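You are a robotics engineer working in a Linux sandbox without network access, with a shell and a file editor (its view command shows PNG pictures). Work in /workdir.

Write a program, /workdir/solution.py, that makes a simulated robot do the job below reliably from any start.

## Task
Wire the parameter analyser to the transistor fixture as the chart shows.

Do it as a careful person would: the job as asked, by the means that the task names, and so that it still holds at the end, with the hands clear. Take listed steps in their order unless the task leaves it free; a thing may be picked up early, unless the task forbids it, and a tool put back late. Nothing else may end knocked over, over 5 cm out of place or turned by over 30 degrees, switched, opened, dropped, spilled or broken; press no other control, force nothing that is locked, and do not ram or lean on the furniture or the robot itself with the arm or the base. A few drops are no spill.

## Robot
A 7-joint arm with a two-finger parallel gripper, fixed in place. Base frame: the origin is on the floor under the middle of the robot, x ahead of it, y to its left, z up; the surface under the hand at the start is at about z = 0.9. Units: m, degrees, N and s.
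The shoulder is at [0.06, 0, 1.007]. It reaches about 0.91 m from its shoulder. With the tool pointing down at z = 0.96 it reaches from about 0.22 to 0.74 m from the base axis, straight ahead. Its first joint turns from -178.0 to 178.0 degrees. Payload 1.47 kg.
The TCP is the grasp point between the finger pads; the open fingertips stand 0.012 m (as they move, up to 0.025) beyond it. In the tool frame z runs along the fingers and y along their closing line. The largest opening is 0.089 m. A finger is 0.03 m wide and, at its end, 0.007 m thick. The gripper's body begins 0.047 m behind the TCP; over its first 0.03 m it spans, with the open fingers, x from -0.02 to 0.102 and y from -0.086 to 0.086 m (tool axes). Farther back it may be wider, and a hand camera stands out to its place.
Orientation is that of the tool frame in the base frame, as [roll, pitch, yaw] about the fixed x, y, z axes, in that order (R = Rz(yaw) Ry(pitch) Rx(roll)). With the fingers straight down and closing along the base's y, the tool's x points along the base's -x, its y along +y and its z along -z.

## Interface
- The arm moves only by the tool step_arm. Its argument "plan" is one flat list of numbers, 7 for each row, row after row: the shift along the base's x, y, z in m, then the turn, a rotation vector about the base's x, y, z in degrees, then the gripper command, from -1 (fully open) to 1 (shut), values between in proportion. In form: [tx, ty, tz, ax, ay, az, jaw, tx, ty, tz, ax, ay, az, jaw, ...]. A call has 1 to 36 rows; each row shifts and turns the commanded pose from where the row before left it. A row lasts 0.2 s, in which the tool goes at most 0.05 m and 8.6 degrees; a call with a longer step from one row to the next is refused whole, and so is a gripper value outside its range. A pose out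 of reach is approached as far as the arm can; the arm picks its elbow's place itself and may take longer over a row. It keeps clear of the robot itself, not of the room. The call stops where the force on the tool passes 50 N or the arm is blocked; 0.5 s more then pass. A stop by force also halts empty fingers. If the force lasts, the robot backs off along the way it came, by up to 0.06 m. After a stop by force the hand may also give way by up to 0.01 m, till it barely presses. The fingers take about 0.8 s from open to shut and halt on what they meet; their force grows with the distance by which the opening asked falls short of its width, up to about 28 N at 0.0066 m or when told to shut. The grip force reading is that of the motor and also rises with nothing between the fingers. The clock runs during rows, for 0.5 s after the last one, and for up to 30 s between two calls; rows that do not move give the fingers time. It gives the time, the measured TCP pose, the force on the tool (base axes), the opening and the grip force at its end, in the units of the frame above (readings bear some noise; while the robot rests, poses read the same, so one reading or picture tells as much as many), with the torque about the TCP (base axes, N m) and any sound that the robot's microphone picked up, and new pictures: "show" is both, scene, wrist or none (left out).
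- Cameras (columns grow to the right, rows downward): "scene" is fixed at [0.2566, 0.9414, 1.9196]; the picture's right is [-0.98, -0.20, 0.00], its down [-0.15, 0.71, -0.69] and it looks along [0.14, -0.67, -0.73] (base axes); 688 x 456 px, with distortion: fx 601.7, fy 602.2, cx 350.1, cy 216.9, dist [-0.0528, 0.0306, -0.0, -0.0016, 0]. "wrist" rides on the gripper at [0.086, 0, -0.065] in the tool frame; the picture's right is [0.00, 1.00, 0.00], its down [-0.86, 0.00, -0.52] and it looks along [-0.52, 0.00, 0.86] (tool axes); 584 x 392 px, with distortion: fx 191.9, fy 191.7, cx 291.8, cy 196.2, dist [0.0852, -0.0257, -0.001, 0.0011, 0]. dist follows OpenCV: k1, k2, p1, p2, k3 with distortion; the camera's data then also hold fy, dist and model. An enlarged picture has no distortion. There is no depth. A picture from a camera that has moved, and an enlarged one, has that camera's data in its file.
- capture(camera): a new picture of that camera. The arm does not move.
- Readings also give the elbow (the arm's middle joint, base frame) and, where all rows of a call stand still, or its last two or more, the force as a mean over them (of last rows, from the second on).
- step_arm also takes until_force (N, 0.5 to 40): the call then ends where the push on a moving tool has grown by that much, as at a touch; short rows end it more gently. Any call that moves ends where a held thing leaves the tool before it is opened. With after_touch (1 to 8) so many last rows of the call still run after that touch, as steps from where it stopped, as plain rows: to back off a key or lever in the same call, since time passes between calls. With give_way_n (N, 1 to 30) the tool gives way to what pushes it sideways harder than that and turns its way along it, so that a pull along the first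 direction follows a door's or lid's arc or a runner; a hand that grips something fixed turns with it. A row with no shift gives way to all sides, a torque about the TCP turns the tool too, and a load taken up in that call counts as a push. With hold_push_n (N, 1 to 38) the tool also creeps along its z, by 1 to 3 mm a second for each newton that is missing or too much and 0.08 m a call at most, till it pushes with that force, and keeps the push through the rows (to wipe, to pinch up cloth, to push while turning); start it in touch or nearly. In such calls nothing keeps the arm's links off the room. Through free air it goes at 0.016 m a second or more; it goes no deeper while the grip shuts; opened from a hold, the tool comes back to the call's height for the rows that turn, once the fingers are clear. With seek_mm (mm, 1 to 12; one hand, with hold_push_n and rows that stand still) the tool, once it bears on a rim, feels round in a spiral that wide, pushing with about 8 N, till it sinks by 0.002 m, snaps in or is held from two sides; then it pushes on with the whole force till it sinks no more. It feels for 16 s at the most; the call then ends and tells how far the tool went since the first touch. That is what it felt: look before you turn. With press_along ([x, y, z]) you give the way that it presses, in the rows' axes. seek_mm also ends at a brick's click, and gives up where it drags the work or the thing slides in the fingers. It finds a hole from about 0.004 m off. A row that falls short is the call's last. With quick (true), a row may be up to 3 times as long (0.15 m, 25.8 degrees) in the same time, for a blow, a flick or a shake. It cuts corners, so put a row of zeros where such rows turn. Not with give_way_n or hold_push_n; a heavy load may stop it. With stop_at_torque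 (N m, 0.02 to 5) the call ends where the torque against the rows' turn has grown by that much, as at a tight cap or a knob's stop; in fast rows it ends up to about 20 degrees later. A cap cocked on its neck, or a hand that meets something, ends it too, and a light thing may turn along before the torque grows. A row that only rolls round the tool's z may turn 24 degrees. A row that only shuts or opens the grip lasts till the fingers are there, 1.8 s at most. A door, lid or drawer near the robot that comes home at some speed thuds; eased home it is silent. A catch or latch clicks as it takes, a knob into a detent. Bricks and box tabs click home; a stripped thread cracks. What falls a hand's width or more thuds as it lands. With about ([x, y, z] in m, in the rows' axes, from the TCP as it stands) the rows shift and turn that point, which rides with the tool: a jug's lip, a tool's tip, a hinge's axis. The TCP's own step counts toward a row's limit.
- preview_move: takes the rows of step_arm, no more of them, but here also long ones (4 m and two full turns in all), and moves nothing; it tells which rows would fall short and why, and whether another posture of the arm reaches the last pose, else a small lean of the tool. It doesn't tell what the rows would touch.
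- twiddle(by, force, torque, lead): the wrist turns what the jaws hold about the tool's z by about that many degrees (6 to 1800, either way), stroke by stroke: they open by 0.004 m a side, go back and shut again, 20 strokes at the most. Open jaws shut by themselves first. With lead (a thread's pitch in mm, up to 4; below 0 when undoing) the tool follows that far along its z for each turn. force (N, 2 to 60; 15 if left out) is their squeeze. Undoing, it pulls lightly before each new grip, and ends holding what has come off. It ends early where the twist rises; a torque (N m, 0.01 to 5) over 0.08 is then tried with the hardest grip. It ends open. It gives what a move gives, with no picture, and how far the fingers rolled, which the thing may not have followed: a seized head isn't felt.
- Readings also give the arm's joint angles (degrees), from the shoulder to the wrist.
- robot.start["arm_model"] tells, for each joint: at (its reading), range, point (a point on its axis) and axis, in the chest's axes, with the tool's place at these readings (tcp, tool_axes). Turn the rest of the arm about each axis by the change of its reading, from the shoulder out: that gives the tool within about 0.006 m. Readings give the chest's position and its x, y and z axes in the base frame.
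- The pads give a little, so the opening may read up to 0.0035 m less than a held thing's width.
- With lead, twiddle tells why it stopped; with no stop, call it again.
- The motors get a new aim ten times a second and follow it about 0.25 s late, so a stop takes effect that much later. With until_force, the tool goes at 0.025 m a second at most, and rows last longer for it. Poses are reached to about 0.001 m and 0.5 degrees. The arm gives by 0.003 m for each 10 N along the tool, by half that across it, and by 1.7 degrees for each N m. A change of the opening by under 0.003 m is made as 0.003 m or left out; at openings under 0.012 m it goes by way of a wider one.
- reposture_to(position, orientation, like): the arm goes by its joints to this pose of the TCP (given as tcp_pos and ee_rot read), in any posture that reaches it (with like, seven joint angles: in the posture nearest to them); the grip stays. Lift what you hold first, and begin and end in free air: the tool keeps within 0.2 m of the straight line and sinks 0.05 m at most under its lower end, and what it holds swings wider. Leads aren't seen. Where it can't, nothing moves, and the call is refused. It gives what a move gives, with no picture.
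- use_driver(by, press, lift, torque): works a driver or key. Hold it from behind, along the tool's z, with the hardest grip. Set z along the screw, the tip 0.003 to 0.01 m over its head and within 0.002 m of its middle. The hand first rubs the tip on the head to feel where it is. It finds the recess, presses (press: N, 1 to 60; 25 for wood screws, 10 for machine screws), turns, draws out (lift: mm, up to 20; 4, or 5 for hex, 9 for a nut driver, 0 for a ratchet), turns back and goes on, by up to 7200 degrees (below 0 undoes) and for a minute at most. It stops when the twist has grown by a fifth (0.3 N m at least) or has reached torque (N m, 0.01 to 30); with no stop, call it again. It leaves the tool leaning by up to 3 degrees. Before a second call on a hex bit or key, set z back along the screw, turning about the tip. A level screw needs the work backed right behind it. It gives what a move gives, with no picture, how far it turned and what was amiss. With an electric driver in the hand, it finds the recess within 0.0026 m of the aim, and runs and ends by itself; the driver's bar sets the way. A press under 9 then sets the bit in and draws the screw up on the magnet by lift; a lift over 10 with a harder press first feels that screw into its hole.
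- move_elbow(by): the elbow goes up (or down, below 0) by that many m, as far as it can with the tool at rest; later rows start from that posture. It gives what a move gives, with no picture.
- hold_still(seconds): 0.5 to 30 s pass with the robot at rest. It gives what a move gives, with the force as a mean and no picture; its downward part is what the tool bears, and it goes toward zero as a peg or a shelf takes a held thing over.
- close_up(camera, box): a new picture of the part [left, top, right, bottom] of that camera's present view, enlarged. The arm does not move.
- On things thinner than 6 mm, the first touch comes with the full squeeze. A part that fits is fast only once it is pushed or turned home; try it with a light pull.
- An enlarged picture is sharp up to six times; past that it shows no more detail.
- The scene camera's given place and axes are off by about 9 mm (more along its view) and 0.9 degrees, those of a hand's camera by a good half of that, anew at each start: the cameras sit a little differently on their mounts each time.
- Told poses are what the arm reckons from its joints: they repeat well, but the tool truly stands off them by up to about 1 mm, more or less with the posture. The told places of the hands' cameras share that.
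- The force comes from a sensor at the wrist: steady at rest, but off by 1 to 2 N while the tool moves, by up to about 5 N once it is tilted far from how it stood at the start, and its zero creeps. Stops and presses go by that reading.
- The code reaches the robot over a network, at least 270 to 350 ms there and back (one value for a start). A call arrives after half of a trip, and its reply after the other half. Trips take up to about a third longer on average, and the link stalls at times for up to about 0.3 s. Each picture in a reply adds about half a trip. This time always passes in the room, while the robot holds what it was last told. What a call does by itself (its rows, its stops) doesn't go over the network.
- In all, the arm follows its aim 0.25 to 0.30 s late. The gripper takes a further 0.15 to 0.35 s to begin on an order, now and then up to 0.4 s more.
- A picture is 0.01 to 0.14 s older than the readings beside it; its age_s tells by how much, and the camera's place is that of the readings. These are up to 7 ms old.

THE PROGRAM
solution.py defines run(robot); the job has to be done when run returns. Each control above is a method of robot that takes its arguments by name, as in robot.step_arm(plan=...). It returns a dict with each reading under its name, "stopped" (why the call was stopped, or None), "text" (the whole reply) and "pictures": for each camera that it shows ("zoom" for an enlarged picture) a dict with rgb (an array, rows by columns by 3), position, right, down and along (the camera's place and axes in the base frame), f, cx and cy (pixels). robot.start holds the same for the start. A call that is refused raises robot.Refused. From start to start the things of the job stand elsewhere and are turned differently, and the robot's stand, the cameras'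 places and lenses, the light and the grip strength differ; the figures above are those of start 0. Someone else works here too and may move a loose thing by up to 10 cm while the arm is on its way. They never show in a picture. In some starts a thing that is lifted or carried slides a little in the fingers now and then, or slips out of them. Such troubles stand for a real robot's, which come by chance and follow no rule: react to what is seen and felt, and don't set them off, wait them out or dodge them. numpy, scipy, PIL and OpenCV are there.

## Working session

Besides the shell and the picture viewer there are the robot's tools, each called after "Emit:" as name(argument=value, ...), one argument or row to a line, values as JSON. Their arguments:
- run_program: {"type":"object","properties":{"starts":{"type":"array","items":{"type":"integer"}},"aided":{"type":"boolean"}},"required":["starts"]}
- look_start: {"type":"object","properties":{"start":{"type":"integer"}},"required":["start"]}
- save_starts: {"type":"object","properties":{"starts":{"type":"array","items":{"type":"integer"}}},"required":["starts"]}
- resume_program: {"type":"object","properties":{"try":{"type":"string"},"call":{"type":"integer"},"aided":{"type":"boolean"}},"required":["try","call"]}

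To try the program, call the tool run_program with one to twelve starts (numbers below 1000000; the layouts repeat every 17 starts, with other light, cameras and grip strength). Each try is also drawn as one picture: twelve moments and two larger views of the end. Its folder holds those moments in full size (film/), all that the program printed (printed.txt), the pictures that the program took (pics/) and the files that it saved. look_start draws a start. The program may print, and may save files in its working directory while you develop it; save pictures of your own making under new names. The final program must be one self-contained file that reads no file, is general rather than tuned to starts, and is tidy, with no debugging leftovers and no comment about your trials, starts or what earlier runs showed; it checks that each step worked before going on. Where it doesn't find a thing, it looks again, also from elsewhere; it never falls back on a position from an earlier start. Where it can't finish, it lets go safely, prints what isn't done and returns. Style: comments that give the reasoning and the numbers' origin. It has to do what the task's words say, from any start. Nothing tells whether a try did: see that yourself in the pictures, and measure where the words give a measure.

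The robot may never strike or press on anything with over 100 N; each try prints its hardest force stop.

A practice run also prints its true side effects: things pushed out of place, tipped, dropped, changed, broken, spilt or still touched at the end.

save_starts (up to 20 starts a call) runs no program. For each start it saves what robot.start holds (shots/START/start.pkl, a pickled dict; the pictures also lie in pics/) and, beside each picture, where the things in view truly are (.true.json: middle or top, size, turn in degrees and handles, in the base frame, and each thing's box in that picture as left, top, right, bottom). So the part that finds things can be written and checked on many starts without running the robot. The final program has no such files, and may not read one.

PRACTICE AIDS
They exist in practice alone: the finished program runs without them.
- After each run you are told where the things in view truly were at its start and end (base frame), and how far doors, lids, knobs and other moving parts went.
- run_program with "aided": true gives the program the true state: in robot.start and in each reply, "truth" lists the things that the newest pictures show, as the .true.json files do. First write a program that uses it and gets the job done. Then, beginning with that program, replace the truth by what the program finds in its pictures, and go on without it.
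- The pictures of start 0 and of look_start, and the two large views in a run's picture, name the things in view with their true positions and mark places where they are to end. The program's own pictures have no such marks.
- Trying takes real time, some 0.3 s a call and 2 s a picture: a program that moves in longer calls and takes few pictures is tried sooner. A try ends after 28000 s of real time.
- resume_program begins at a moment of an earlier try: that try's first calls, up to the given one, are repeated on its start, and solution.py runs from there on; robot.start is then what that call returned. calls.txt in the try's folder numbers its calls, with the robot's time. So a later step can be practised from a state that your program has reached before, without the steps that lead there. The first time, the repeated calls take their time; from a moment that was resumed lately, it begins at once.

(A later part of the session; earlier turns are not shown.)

View /workdir/v/a.png

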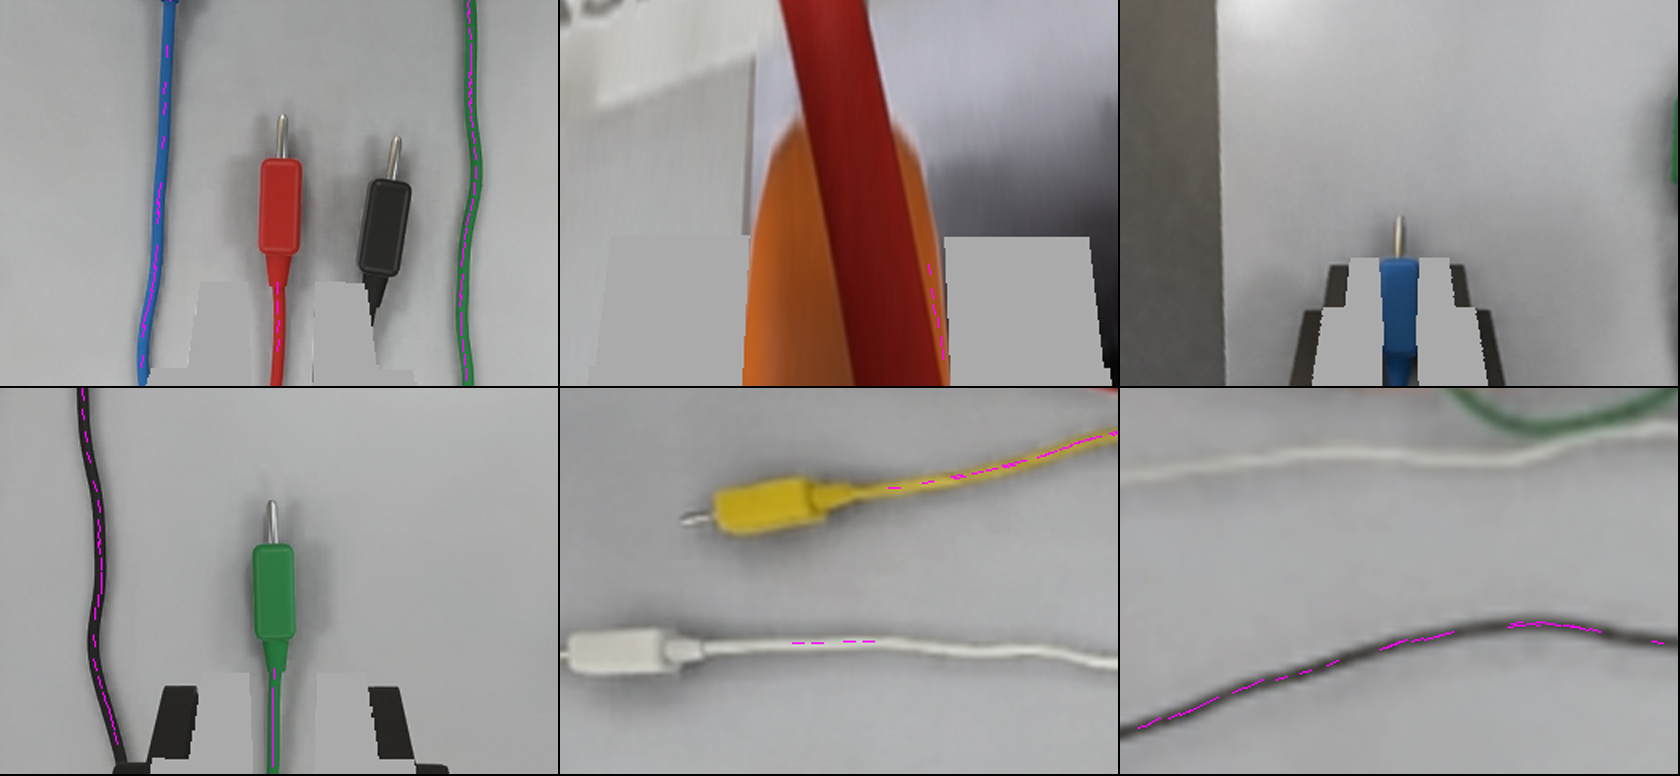

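```bash
cd /workdir && ls && cat mk.sh && wc -l src/*.py && cat src/a_geometry.py src/b_arm.py
```

```text
__pycache__
ba1.py
dv.py
e_cord.py
e_main.py
e_pad.py
e_peel.py
e_res.py
e_step.py
e_survey.py
e_under.py
exp1.py
exp2.py
exp3.py
exp4.py
exp5.py
k2.py
kin.py
lib.py
m1.py
m2.py
m3.py
mk.sh
mont.py
old_f_work.py
pics
runs
shots
solution.py
src
start0
t_find.py
v
#!/bin/sh
# usage: mk.sh [experiment.py]  (dev build) ; mk.sh final
cd /workdir
if [ "$1" = final ]; then cat src/[a-z]_*.py > solution.py; else cat src/[a-z]_*.py src/dev.py $1 > solution.py; fi
python3 -m py_compile solution.py && wc -l solution.py
  131 src/a_geometry.py
  204 src/b_arm.py
  177 src/c_boxes.py
  121 src/d_bench.py
   27 src/dev.py
  151 src/e_plugs.py
  242 src/f_handle.py
    4 src/g_free.py
  147 src/h_wire.py
 1204 total
"""Wire the parameter analyser to the transistor fixture as the wiring chart shows."""
from itertools import product

import cv2
import numpy as np
from scipy import ndimage
from scipy.optimize import least_squares, linear_sum_assignment
from scipy.spatial.transform import Rotation

UP = np.array([0.0, 0.0, 1.0])
MAX_OPENING = 0.089


class Trouble(Exception):
    """A step did not work; the text says which."""


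# ---------------------------------------------------------------- geometry

def heading(azimuth):
    """The level unit vector at this azimuth (degrees from the base's x)."""
    return np.array([np.cos(np.radians(azimuth)), np.sin(np.radians(azimuth)), 0.0])


def azimuth_of(vector):
    return float(np.degrees(np.arctan2(vector[1], vector[0])))


def wrap(angle):
    return (angle + 180.0) % 360.0 - 180.0


def turn(axis, angle):
    return Rotation.from_rotvec(np.asarray(axis, float) * angle, degrees=True).as_matrix()


def lean(azimuth, tilt):
    """Tool axes with the camera's side toward the azimuth and the fingers tilted that way."""
    a, t = heading(azimuth), np.radians(tilt)
    z = a * np.sin(t) - UP * np.cos(t)
    x = a * np.cos(t) + UP * np.sin(t)
    return np.column_stack([x, np.cross(z, x), z])


def level_grid(centre, azimuth, half_length, half_width, cell):
    """Points of a level patch, laid out as seen from above with the azimuth at the top."""
    rows, columns = (int(round(h / cell)) for h in (half_length, half_width))
    ahead = -cell * np.arange(-rows, rows + 1)[:, None, None]
    left = -cell * np.arange(-columns, columns + 1)[None, :, None]
    return centre + ahead * heading(azimuth) + left * heading(azimuth + 90)


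def grid_point(grid, row, column):
    return grid[0, 0] + row * (grid[1, 0] - grid[0, 0]) + column * (grid[0, 1] - grid[0, 0])


def peak(score):
    """Row, column (to a part of a cell, by a parabola) and value of a map's highest point."""
    i, j = np.unravel_index(np.argmax(score), score.shape)

    def offset(line, k):
        if not 0 < k < len(line) - 1:
            return 0.0
        bend = line[k - 1] - 2 * line[k] + line[k + 1]
        return 0.5 * (line[k - 1] - line[k + 1]) / bend if bend < 0 else 0.0

    return i + offset(score[:, j], i), j + offset(score[i], j), float(score[i, j])


def correlate(image, template, mask=None):
    """Normalised correlation; flat places, where it is undefined, count as no match."""
    score = cv2.matchTemplate(np.float32(image), np.float32(template), cv2.TM_CCOEFF_NORMED,
                              mask=None if mask is None else np.float32(mask))
    return np.where(np.abs(np.nan_to_num(score, nan=9.0)) <= 1.001, score, 0.0)


# ---------------------------------------------------------------- cameras

# The hand camera's place and axes (right, down, along) in the tool frame, from the data sheet.
CAMERA_PLACE = np.array([0.0861, 0.0, -0.0655])
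CAMERA_SQUINT = 31.12
CAMERA_AXES = turn([0, 1, 0], -CAMERA_SQUINT) @ turn(UP, 90)


class View:
    """A picture with its camera. mount is the true camera's shift and turn from the told one."""

    def __init__(self, picture, mount=np.zeros(6)):
        self.picture = picture
        self.rgb = picture["rgb"]
        self.focal = np.array([picture["f"], picture.get("fy", picture["f"])])
        self.middle = np.array([picture["cx"], picture["cy"]])
        self.dist = np.array(picture.get("dist", np.zeros(5)), float)
        told = np.column_stack([picture["right"], picture["down"], picture["along"]])
        told = Rotation.from_matrix(told).as_matrix()
        self.place = picture["position"] + told @ mount[:3]
        self.axes = told @ Rotation.from_rotvec(mount[3:]).as_matrix()
        # The told camera pose is steadier than the TCP reading, so it serves as the tool's pose.
        self.tool_axes = told @ CAMERA_AXES.T
        self.tcp = picture["position"] - self.tool_axes @ CAMERA_PLACE

    def project(self, points):
        local = (np.asarray(points) - self.place) @ self.axes
        depth = np.maximum(local[..., 2], 1e-6)
        x, y = local[..., 0] / depth, local[..., 1] / depth
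        k1, k2, p1, p2, _ = self.dist
        r2 = x * x + y * y
        scale = 1 + k1 * r2 + k2 * r2 * r2
        bent = np.stack([x * scale + 2 * p1 * x * y + p2 * (r2 + 2 * x * x),
                         y * scale + p1 * (r2 + 2 * y * y) + 2 * p2 * x * y], -1)
        # Beyond the picture's corners the distortion polynomial folds back.
        return np.where((r2 < 3.2)[..., None], bent * self.focal + self.middle, -1000.0)

    def ray(self, pixel):
        flat = (np.asarray(pixel, float) - self.middle) / self.focal
        x, y = cv2.undistortPoints(flat.reshape(1, 1, 2), np.eye(3), self.dist).ravel()
        return self.axes @ np.array([x, y, 1.0])

    def on_plane(self, pixel, point, normal=UP):
        ray = self.ray(pixel)
        return self.place + ray * ((point - self.place) @ normal) / (ray @ normal)

    def sample(self, points):
        """The colours seen at a grid of points, and which of them lie in the picture."""
        pixels = np.float32(self.project(points))
        limit = np.array(self.rgb.shape[1::-1]) - 2
        colours = cv2.remap(self.rgb, pixels[..., 0], pixels[..., 1], cv2.INTER_CUBIC,
                            borderMode=cv2.BORDER_REPLICATE)
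        return np.float32(colours), ((pixels >= 1) & (pixels <= limit)).all(-1)


# ---------------------------------------------------------------- the arm

class Arm:
    """Moves the tool through absolute poses; keeps the commanded pose, which the rows shift."""

    def __init__(self, robot):
        self.robot = robot
        self.reply = robot.start
        self.lens = robot.start["pictures"]["wrist"]
        self.mount = np.zeros(6)
        self.opening = robot.start["gripper_width"]
        self.heard = ""
        self.take_reading()

    def take_reading(self):
        self.place, self.axes = self.tcp, self.tool_axes

    @property
    def tcp(self):
        return np.array(self.reply["tcp_pos"])

    @property
    def tool_axes(self):
        return Rotation.from_euler("xyz", self.reply["ee_rot"], degrees=True).as_matrix()

    @property
    def force(self):
        return np.array(self.reply["wrist_force"])

    @property
    def width(self):
        return self.reply["gripper_width"]

    @property
    def joints(self):
        return np.array(self.reply["joint angles"])

    def send(self, rows, **options):
        """Run rows of (shift, turn); True if they all ran."""
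        jaw = float(np.clip(1 - 2 * self.opening / MAX_OPENING, -1, 1))
        for first in range(0, len(rows), 36):
            part = rows[first:first + 36]
            plan = [float(number) for row in part for number in (*row, jaw)]
            self.reply = self.robot.step_arm(plan=plan, **options)
            self.heard += str(self.reply.get("heard") or "")
            for row in part:
                self.place = self.place + row[:3]
                self.axes = Rotation.from_rotvec(row[3:], degrees=True).as_matrix() @ self.axes
            # Rows that fall short are not reported as a stop, but leave the tool elsewhere too.
            if self.reply["stopped"] or "out of reach" in self.reply["text"] or np.linalg.norm(self.tcp - self.place) > 0.04:
                self.take_reading()
                return False
        return True

    def move(self, *poses, step=0.04, **options):
        """Go straight from pose to pose (place, axes); True if nothing stopped the arm."""
        rows, place, axes = [], self.place, self.axes
        for next_place, next_axes in poses:
            shift = next_place - place
            rotation = Rotation.from_matrix(next_axes @ axes.T).as_rotvec(degrees=True)
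            count = int(np.ceil(max(np.linalg.norm(shift) / step, np.linalg.norm(rotation) / 8, 1)))
            rows += [np.r_[shift, rotation] / count] * count
            place, axes = next_place, next_axes
        return self.send(rows, **options)

    def shift(self, by, **options):
        return self.move((self.place + by, self.axes), **options)

    def grip(self, opening, **options):
        self.opening = opening
        self.send([np.zeros(6)], **options)

    def reposture(self, place, axes, joints):
        """Go by the joints, which also undoes any twisted posture; True if the arm could."""
        angles = Rotation.from_matrix(axes).as_euler("xyz", degrees=True)
        try:
            self.reply = self.robot.reposture_to(position=[float(v) for v in place],
                                                 orientation=[float(v) for v in angles],
                                                 like=[float(v) for v in joints])
        except self.robot.Refused:
            return False
        self.take_reading()
        return not self.reply["stopped"]

    def look(self):
        return View(self.robot.capture(camera="wrist")["pictures"]["wrist"], self.mount)

    def expected_view(self):
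        """The hand camera as it stands now, for aiming a close-up."""
        right, down, along = (self.tool_axes @ CAMERA_AXES).T
        place = self.tcp + self.tool_axes @ CAMERA_PLACE
        return View(dict(self.lens, position=place, right=right, down=down, along=along), self.mount)

    def look_at(self, points):
        """A close-up that holds these points, at most six times enlarged (no sharper beyond)."""
        pixels = self.expected_view().project(np.reshape(points, (-1, 3)))
        size = np.array(self.lens["rgb"].shape[1::-1], float)
        low, high = np.clip(pixels.min(0), 0, size), np.clip(pixels.max(0), 0, size)
        half = size / 2 * max(((high - low) / size).max(), 1 / 6)
        middle = np.clip((low + high) / 2, half, size - half)
        box = [int(round(v)) for v in (*(middle - half), *(middle + half))]
        return View(self.robot.close_up(camera="wrist", box=box)["pictures"]["zoom"], self.mount)


def camera_pose(place, azimuth, tilt):
    """The tool pose that puts the hand camera here, looking tilt degrees from straight down."""
    axes = lean(azimuth, tilt + CAMERA_SQUINT)
    return place - axes @ CAMERA_PLACE, axes


def hand_blocks(opening):
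    """The hand as blocks (x, y and z ranges in the tool frame), measured from pictures of it."""
    w = opening / 2
    finger = [(-0.016, 0.016, w, w + 0.007, -0.021, 0.024),
              (-0.008, 0.008, w, w + 0.014, -0.021, 0.013),
              (-0.014, 0.014, w, w + 0.018, -0.030, -0.016),
              (-0.007, 0.007, w, w + 0.035, -0.046, -0.028),
              (-0.008, 0.008, w, w + 0.053, -0.068, -0.042)]
    body = [(-0.025, 0.025, -0.053, 0.053, -0.080, -0.047),
            (-0.038, 0.038, -0.053, 0.053, -0.155, -0.080),
            (-0.058, -0.035, -0.013, 0.013, -0.126, -0.086),
            (0.020, 0.102, -0.020, 0.020, -0.095, -0.050),
            (-0.050, 0.050, -0.050, 0.050, -0.300, -0.155)]
    return finger + [(x0, x1, -y1, -y0, z0, z1) for x0, x1, y0, y1, z0, z1 in finger] + body


def block_points(block, spacing):
    spans = [np.linspace(low, high, int((high - low) / spacing) + 2) for low, high in np.reshape(block, (3, 2))]
    return np.stack(np.meshgrid(*spans), -1).reshape(-1, 3)


# The camera mast on the robot's own stand, and how far the elbow's middle must keep from it.
MAST, MAST_CLEARANCE = np.array([-0.095, 0.16]), 0.125


class Chain:
    """The arm's joints, to foresee the postures that a path will bring."""

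    def __init__(self, start):
        model = start["arm_model"]
        chest, chest_axes = np.array(start["chest position"]), np.array(start["chest axes"]).T
        self.zero, self.limits = np.array(model["at"]), np.array(model["range"])
        self.points = chest + np.array(model["point"]) @ chest_axes.T
        self.directions = np.array(model["axis"]) @ chest_axes.T
        self.tcp = chest + chest_axes @ model["tcp"]
        self.axes = chest_axes @ np.array(model["tool_axes"]).T

    def forward(self, joints):
        turns = Rotation.from_rotvec(self.directions * (joints - self.zero)[:, None], degrees=True).as_matrix()
        rotation, shift, points, directions = np.eye(3), np.zeros(3), [], []
        for point, direction, own in zip(self.points, self.directions, turns):
            points.append(rotation @ point + shift)
            directions.append(rotation @ direction)
            rotation = rotation @ own
            shift = points[-1] - rotation @ point
        return rotation @ self.tcp + shift, rotation @ self.axes, np.array(points), np.array(directions)

    def reach(self, joints, place, axes):
        """The joints for a pose by the least motion, which is how the arm chooses too; or None."""
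        for _ in range(25):
            tcp, tool, points, directions = self.forward(joints)
            error = np.r_[place - tcp, Rotation.from_matrix(axes @ tool.T).as_rotvec()]
            if np.abs(error).max() < 0.001:
                return joints
            jacobian = np.vstack([np.cross(directions, tcp - points).T, directions.T])
            change = jacobian.T @ np.linalg.solve(jacobian @ jacobian.T + 1e-4 * np.eye(6), error)
            joints = joints + np.degrees(change) * min(1.0, 0.3 / np.abs(change).max())
        return None

    def strain(self, joints, poses, floor):
        """How awkward the way through these poses is: under 1 it is safe, and 0 is easy."""
        worst = 0.0
        for place, axes in poses:
            tcp, tool = self.forward(joints)[:2]
            rotation = Rotation.from_matrix(axes @ tool.T).as_rotvec()
            count = int(max(np.linalg.norm(place - tcp) / 0.06, np.linalg.norm(rotation) / 0.25)) + 1
            for part in np.arange(1, count + 1) / count:
                joints = self.reach(joints, tcp + part * (place - tcp),
                                    Rotation.from_rotvec(part * rotation).as_matrix() @ tool)
                if joints is None:
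                    return np.inf
                elbow = self.forward(joints)[2][2:4]
                margin = np.minimum(joints - self.limits[:, 0], self.limits[:, 1] - joints).min()
                worst = max(worst, 1 - (margin - 6) / 24, 1 - (elbow[:, 2].min() - floor - 0.17) / 0.1,
                            1 - (np.linalg.norm(elbow[:, :2] - MAST, axis=1).min() - MAST_CLEARANCE) / 0.05)
        return worst

    def best_posture(self, poses, floor):
        """The strain and the joints of the best elbow swing to begin these poses with."""
        place, axes = poses[0]
        bearing = azimuth_of(place)
        roll = wrap(bearing - azimuth_of(axes[:, 0]))
        best = (np.inf, None)
        for swing in (0, 25, -25, 50, -50, 80, -80):
            joints = self.reach(np.array([bearing + swing, -30, -swing, 100, 0, 80, roll]), place, axes)
            if joints is not None:
                strain = self.strain(joints, poses, floor) + abs(swing) / 500
                if strain < best[0]:
                    best = (strain, joints)
            if best[0] < 0.25:
                break
        return best
```

```bash
cd /workdir && cat src/c_boxes.py src/d_bench.py
```

```text
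# ---------------------------------------------------------------- the two boxes

# Sizes of the apparatus, measured from pictures: seven sockets in a row on each box's top.
SOCKETS = 7
PITCH = 0.038
SOCKET_RADIUS = 0.0083
BOX_HALF_WIDTH, BOX_FRONT, BOX_BACK = 0.148, 0.049, 0.098
ANALYSER_HEIGHT, FIXTURE_HEIGHT = 0.070, 0.055
PORTRAIT_CELL = 0.0005


class Box:
    """pose: the middle socket's x, y, z, the azimuth of the box's back, and the row's slope."""

    def __init__(self, name, height, pose):
        self.name, self.height, self.pose = name, height, np.array(pose, float)
        self.portrait = None
        self.plugged = {}

    @property
    def centre(self):
        return self.pose[:3]

    @property
    def azimuth(self):
        return self.pose[3]

    def point(self, back, left, pose=None):
        """A point of the top, given from the middle socket."""
        pose = self.pose if pose is None else pose
        back, left = np.asarray(back)[..., None], np.asarray(left)[..., None]
        return pose[:3] + back * heading(pose[3]) + left * (heading(pose[3] + 90) + pose[4] * UP)

    def socket(self, index, pose=None):
        """Sockets count from the left as the robot sees them."""
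        return self.point(0.0, (SOCKETS // 2 - np.asarray(index)) * PITCH, pose)

    def local(self, points):
        """Back, left and height over the top."""
        axes = np.column_stack([heading(self.azimuth), heading(self.azimuth + 90), UP])
        return (points - self.centre) @ axes

    def outside(self, points):
        """Level distance from the box's outline, below 0 within it."""
        local = self.local(points)
        along = np.maximum(local[..., 0] - BOX_BACK, -BOX_FRONT - local[..., 0])
        across = np.abs(local[..., 1]) - BOX_HALF_WIDTH
        return np.where((along > 0) & (across > 0), np.hypot(along, across), np.maximum(along, across))

    def corners(self):
        return self.point(np.array([-BOX_FRONT, -BOX_FRONT, BOX_BACK, BOX_BACK]),
                          np.array([1, -1, -1, 1]) * BOX_HALF_WIDTH)

    def top_grid(self, pose, margin, cell):
        """The top without its rounded edge, in whole cells of all the sizes in use, plus a margin."""
        return level_grid(self.point(0.024, 0.0, pose), pose[3], 0.072 + margin, 0.144 + margin, cell)

    def match(self, view, cell, reach, turns):
        """The pose, within reach and these turns, at which a view best shows the portrait's lettering."""
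        def lettering(colours):
            grey = colours.max(-1)
            return cv2.GaussianBlur(grey, (0, 0), 0.7) - cv2.GaussianBlur(grey, (0, 0), 0.008 / cell)

        size = self.top_grid(self.pose, 0.0, cell).shape[1::-1]
        template = lettering(cv2.resize(self.portrait, size, interpolation=cv2.INTER_AREA))
        fits = []
        for angle in turns:
            grid = self.top_grid(self.pose + [0, 0, 0, angle, 0], reach, cell)
            row, column, score = peak(correlate(lettering(view.sample(grid)[0]), template))
            fits.append((*grid_point(grid, row + size[1] // 2, column + size[0] // 2), self.azimuth + angle, score))
        fits = np.array(fits)
        best, _, score = peak(fits[:, 4:])
        x, y, z, azimuth = (np.interp(best, np.arange(len(fits)), fits[:, k]) for k in range(4))
        return np.r_[[x, y, z] - 0.024 * heading(azimuth), azimuth, self.pose[4]], score


def socket_scores(colours, cell):
    """How much each cell of a level patch looks like the middle of a socket's dark disc."""
    reach = int(round(1.5 * SOCKET_RADIUS / cell))
    radius = cell * np.hypot(*np.mgrid[-reach:reach + 1, -reach:reach + 1])
    template = np.clip((radius - SOCKET_RADIUS) / max(cell, 0.0005), -1, 1)
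    # The middle is left out: the hole's bright rim lies there.
    mask = (radius > 0.5 * SOCKET_RADIUS) & (radius < 1.5 * SOCKET_RADIUS)
    return np.pad(correlate(colours.max(-1), template, mask), reach)


def spot_socket(view, guess, reach):
    """The socket within reach of the guess, on the level of the guess, and how well it matches."""
    half = reach + 1.5 * SOCKET_RADIUS
    grid = level_grid(guess, 0, half, half, 0.0004)
    colours, seen = view.sample(grid)
    if not seen.all():
        return guess, 0.0
    row, column, score = peak(socket_scores(colours, 0.0004))
    return grid_point(grid, row, column), score


def find_socket_rows(view, level):
    """Rows of seven evenly spaced discs: (end to end sockets, mean colour of the top) each."""
    cell = 0.0012
    grid = level_grid(np.r_[view.place[:2], level], 0, 0.55, 0.55, cell)
    colours, seen = view.sample(grid)
    score = socket_scores(colours, cell) * seen
    spots = np.argwhere((score == ndimage.maximum_filter(score, 11)) & (score > 0.55))
    lenient = ndimage.maximum_filter(score, 3)
    found = []
    for first in spots:
        span = np.linalg.norm(spots - first, axis=1) * cell / (PITCH * (SOCKETS - 1))
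        for last in spots[np.abs(span - 1) < 0.12]:
            cells = np.rint(np.linspace(first, last, SOCKETS)).astype(int)
            scores = np.sort(lenient[tuple(cells.T)])
            # Glare or a cord may spoil one socket of the row.
            if scores[1] > 0.5:
                found.append((scores.mean(), cells))
    rows = []
    for _, cells in sorted(found, key=lambda item: -item[0]):
        points = grid[tuple(cells.T)]
        if all(np.linalg.norm(points[3] - other[3]) > 5 * PITCH for other, _ in rows):
            between = (cells[1:] + cells[:-1]) // 2
            rows.append((points, np.median(colours[tuple(between.T)], axis=0)))
    return rows[:2]


def boxes_in(view, table):
    """The analyser and the fixture as one picture from above places them, or None."""
    rows = find_socket_rows(view, table + (ANALYSER_HEIGHT + FIXTURE_HEIGHT) / 2)
    if len(rows) < 2:
        return None
    # The fixture is the blue box, the analyser the pale one.
    rows.sort(key=lambda row: row[1][2] / row[1].sum())
    boxes = []
    for (points, _), name, height in zip(rows, ("analyser", "fixture"), (ANALYSER_HEIGHT, FIXTURE_HEIGHT)):
        along = points[-1] - points[0]
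        # The known length of the row gives its distance from the camera.
        centre = view.place + (points.mean(0) - view.place) * PITCH * (SOCKETS - 1) / np.linalg.norm(along)
        back = np.cross(UP, along)
        boxes.append(Box(name, height, [*centre, azimuth_of(back * np.sign(back @ centre)), 0.0]))
    return boxes


def sightings_in(view, boxes, reach):
    """(picture, box number, socket number, pixel) of the bare sockets that a view shows well."""
    found = []
    for number, box in enumerate(boxes):
        for index in range(SOCKETS):
            point, score = spot_socket(view, box.socket(index), reach)
            if score > 0.8:
                found.append((view.picture, number, index, view.project(point)))
    return found


def adjust(sightings, boxes, mount, free_mount):
    """Fit the boxes' poses, and the camera's mount if asked, to the sightings; gives the mount."""
    groups = {}
    for picture, number, index, pixel in sightings:
        groups.setdefault((id(picture), number), (picture, number, []))[2].append((index, *pixel))
    groups = [(picture, number, np.array(rows)) for picture, number, rows in groups.values()]
    start = np.r_[mount, boxes[0].pose, boxes[1].pose]
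    # Loose priors, so that whatever the sightings leave open stays as it was. The mount is told
    # to about 5 mm and half a degree.
    spread = np.r_[np.repeat([0.005, 0.01], 3) * (1 if free_mount else 1e-4), [0.1, 0.1, 0.01, 20, 0.02] * 2]

    def errors(change):
        values = start + change * spread
        parts = [change]
        for picture, number, rows in groups:
            view = View(picture, values[:6])
            points = boxes[number].socket(rows[:, 0], values[6 + 5 * number:11 + 5 * number])
            # In units of a milliradian, which is about what a sighting is good to.
            parts.append(((view.project(points) - rows[:, 1:]) / view.focal * 1000).ravel())
        return np.concatenate(parts)

    values = start + least_squares(errors, np.zeros(16), loss="soft_l1", f_scale=2.0).x * spread
    boxes[0].pose, boxes[1].pose = values[6:11], values[11:16]
    return values[:6]


# ---------------------------------------------------------------- the bench

NOMINAL_TABLE = 0.9
# The hand camera sees the whole bench from here: distance from the base axis, height over the table.
OVERVIEW_REACH, OVERVIEW_HEIGHT = 0.42, 0.46
# The elbow-up posture with a straight wrist, apart from the first joint.
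EASY_POSTURE = [-30, 0, 100, 0, 80, 0]
# A plug in its socket, with the first bend of its cord.
STANDING_HEIGHT = 0.05


class Bench:
    """What is known of the work place."""

    def __init__(self, arm):
        self.arm = arm
        self.chain = Chain(arm.robot.start)
        self.table = NOMINAL_TABLE
        self.azimuth = 0.0
        self.boxes = []

    @property
    def ahead(self):
        return heading(self.azimuth)

    @property
    def left(self):
        return heading(self.azimuth + 90)

    def high_pose(self, azimuth, aside=0.0):
        place = self.ahead * OVERVIEW_REACH + self.left * aside + UP * (self.table + OVERVIEW_HEIGHT)
        return camera_pose(place, azimuth, 0)

    def go_over(self):
        """Take the hand to where it overlooks the bench."""
        pose = self.high_pose(self.azimuth)
        if not self.arm.reposture(*pose, [self.azimuth, *EASY_POSTURE]):
            self.arm.move(pose)

    def face(self, point, azimuth, tilt, distance):
        """Aim the hand camera at a point."""
        self.arm.move(camera_pose(point - distance * lean(azimuth, tilt)[:, 2], azimuth, tilt))

    def hidden(self, view, points):
        """Which of these points the view can't see for the fingers or the boxes."""
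        solids = [view.tcp + block_points(block, 1.0) @ view.tool_axes.T
                  for block in hand_blocks(self.arm.width)[:11]]
        if points[0, 0, 2] < self.table + 0.03:
            solids += [np.vstack([box.corners(), box.corners() - UP * box.height]) for box in self.boxes]
            solids += [box.socket(index) + block_points((-0.009, 0.009, -0.009, 0.009, 0, STANDING_HEIGHT), 1.0)
                       for box in self.boxes for index in box.plugged]
        # Outlines are drawn in an ideal camera, where edges stay straight.
        size, focal = 1400, 350.0

        def ideal(places):
            local = (places - view.place) @ view.axes
            return local[..., :2] / np.maximum(local[..., 2:], 0.005) * focal + size / 2

        cover = np.zeros((size, size), np.uint8)
        for solid in solids:
            cv2.fillConvexPoly(cover, cv2.convexHull(np.int32(np.rint(ideal(solid)))), 1)
        pixels = np.float32(ideal(points))
        return cv2.remap(cv2.dilate(cover, np.ones((3, 3))), pixels[..., 0], pixels[..., 1], cv2.INTER_NEAREST) > 0

    def survey(self):
        """Find the boxes, then fit them and the camera's mount to views from several sides."""
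        arm = self.arm
        # Shut fingers hide the least.
        arm.grip(0.012)
        for self.azimuth in (0, 45, -45, 90, -90, 20, -20):
            self.go_over()
            view = arm.look()
            self.boxes = boxes_in(view, self.table)
            if self.boxes:
                break
        else:
            raise Trouble("the analyser and the fixture were not found")
        self.azimuth = azimuth_of(sum(heading(box.azimuth) for box in self.boxes))
        sightings = sightings_in(view, self.boxes, 0.005)
        analyser, fixture = self.boxes
        portraits = []
        # Turning the hand about two different axes tells the camera's offset from the boxes' places.
        for box, swing, tilt in ((analyser, 0, 0), (analyser, 70, 20), (analyser, 150, -55),
                                 (fixture, 0, 0), (fixture, -70, 20), (fixture, -150, -55)):
            self.face(box.point(-0.02, 0.0), self.azimuth + swing, tilt, 0.26)
            view = arm.look_at(box.corners() if tilt == 0 else box.socket([-0.7, SOCKETS - 0.3]))
            sightings += sightings_in(view, self.boxes, 0.010)
            arm.mount = adjust(sightings, self.boxes, arm.mount, True)
            if tilt == 0:
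                portraits.append(view.picture)
            elif tilt < 0:
                self.go_over()
        for box, picture in zip(self.boxes, portraits):
            box.portrait = View(picture, arm.mount).sample(box.top_grid(box.pose, 0.0, PORTRAIT_CELL))[0]
        # The sockets' discs stand half a millimetre proud of the tops.
        self.table = min(box.centre[2] - box.height for box in self.boxes) - 0.0005
        log('mount', arm.mount.tolist()); log('boxes', [x.pose.tolist() for x in self.boxes], 'table', self.table, 'az', self.azimuth)

    def follow_boxes(self, view):
        """Boxes are loose. Measure anew any that this view shows out of place; True if there was one."""
        moved = False
        for box in self.boxes:
            pose, score = box.match(view, 0.002, 0.006, [-1, 0, 1])
            if score > 0.4 and np.linalg.norm(pose[:2] - box.pose[:2]) < 0.0015 and abs(pose[3] - box.pose[3]) < 0.7:
                continue
            box.pose, _ = box.match(view, 0.003, 0.12, np.arange(-36, 37, 3))
            self.measure(box)
            moved = True
        return moved

    def measure(self, box):
        self.face(box.point(-0.02, 0.0), self.azimuth, 0, 0.28)
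        view = self.arm.look_at(box.corners())
        pose, score = box.match(view, 0.001, 0.01, np.arange(-3, 3.1, 0.5))
        if score < 0.3:
            raise Trouble(f"the {box.name} was not found again")
        box.pose = pose
        adjust(sightings_in(view, self.boxes, 0.005), self.boxes, self.arm.mount, False)
        log('measured', box.name, box.pose, score)
```

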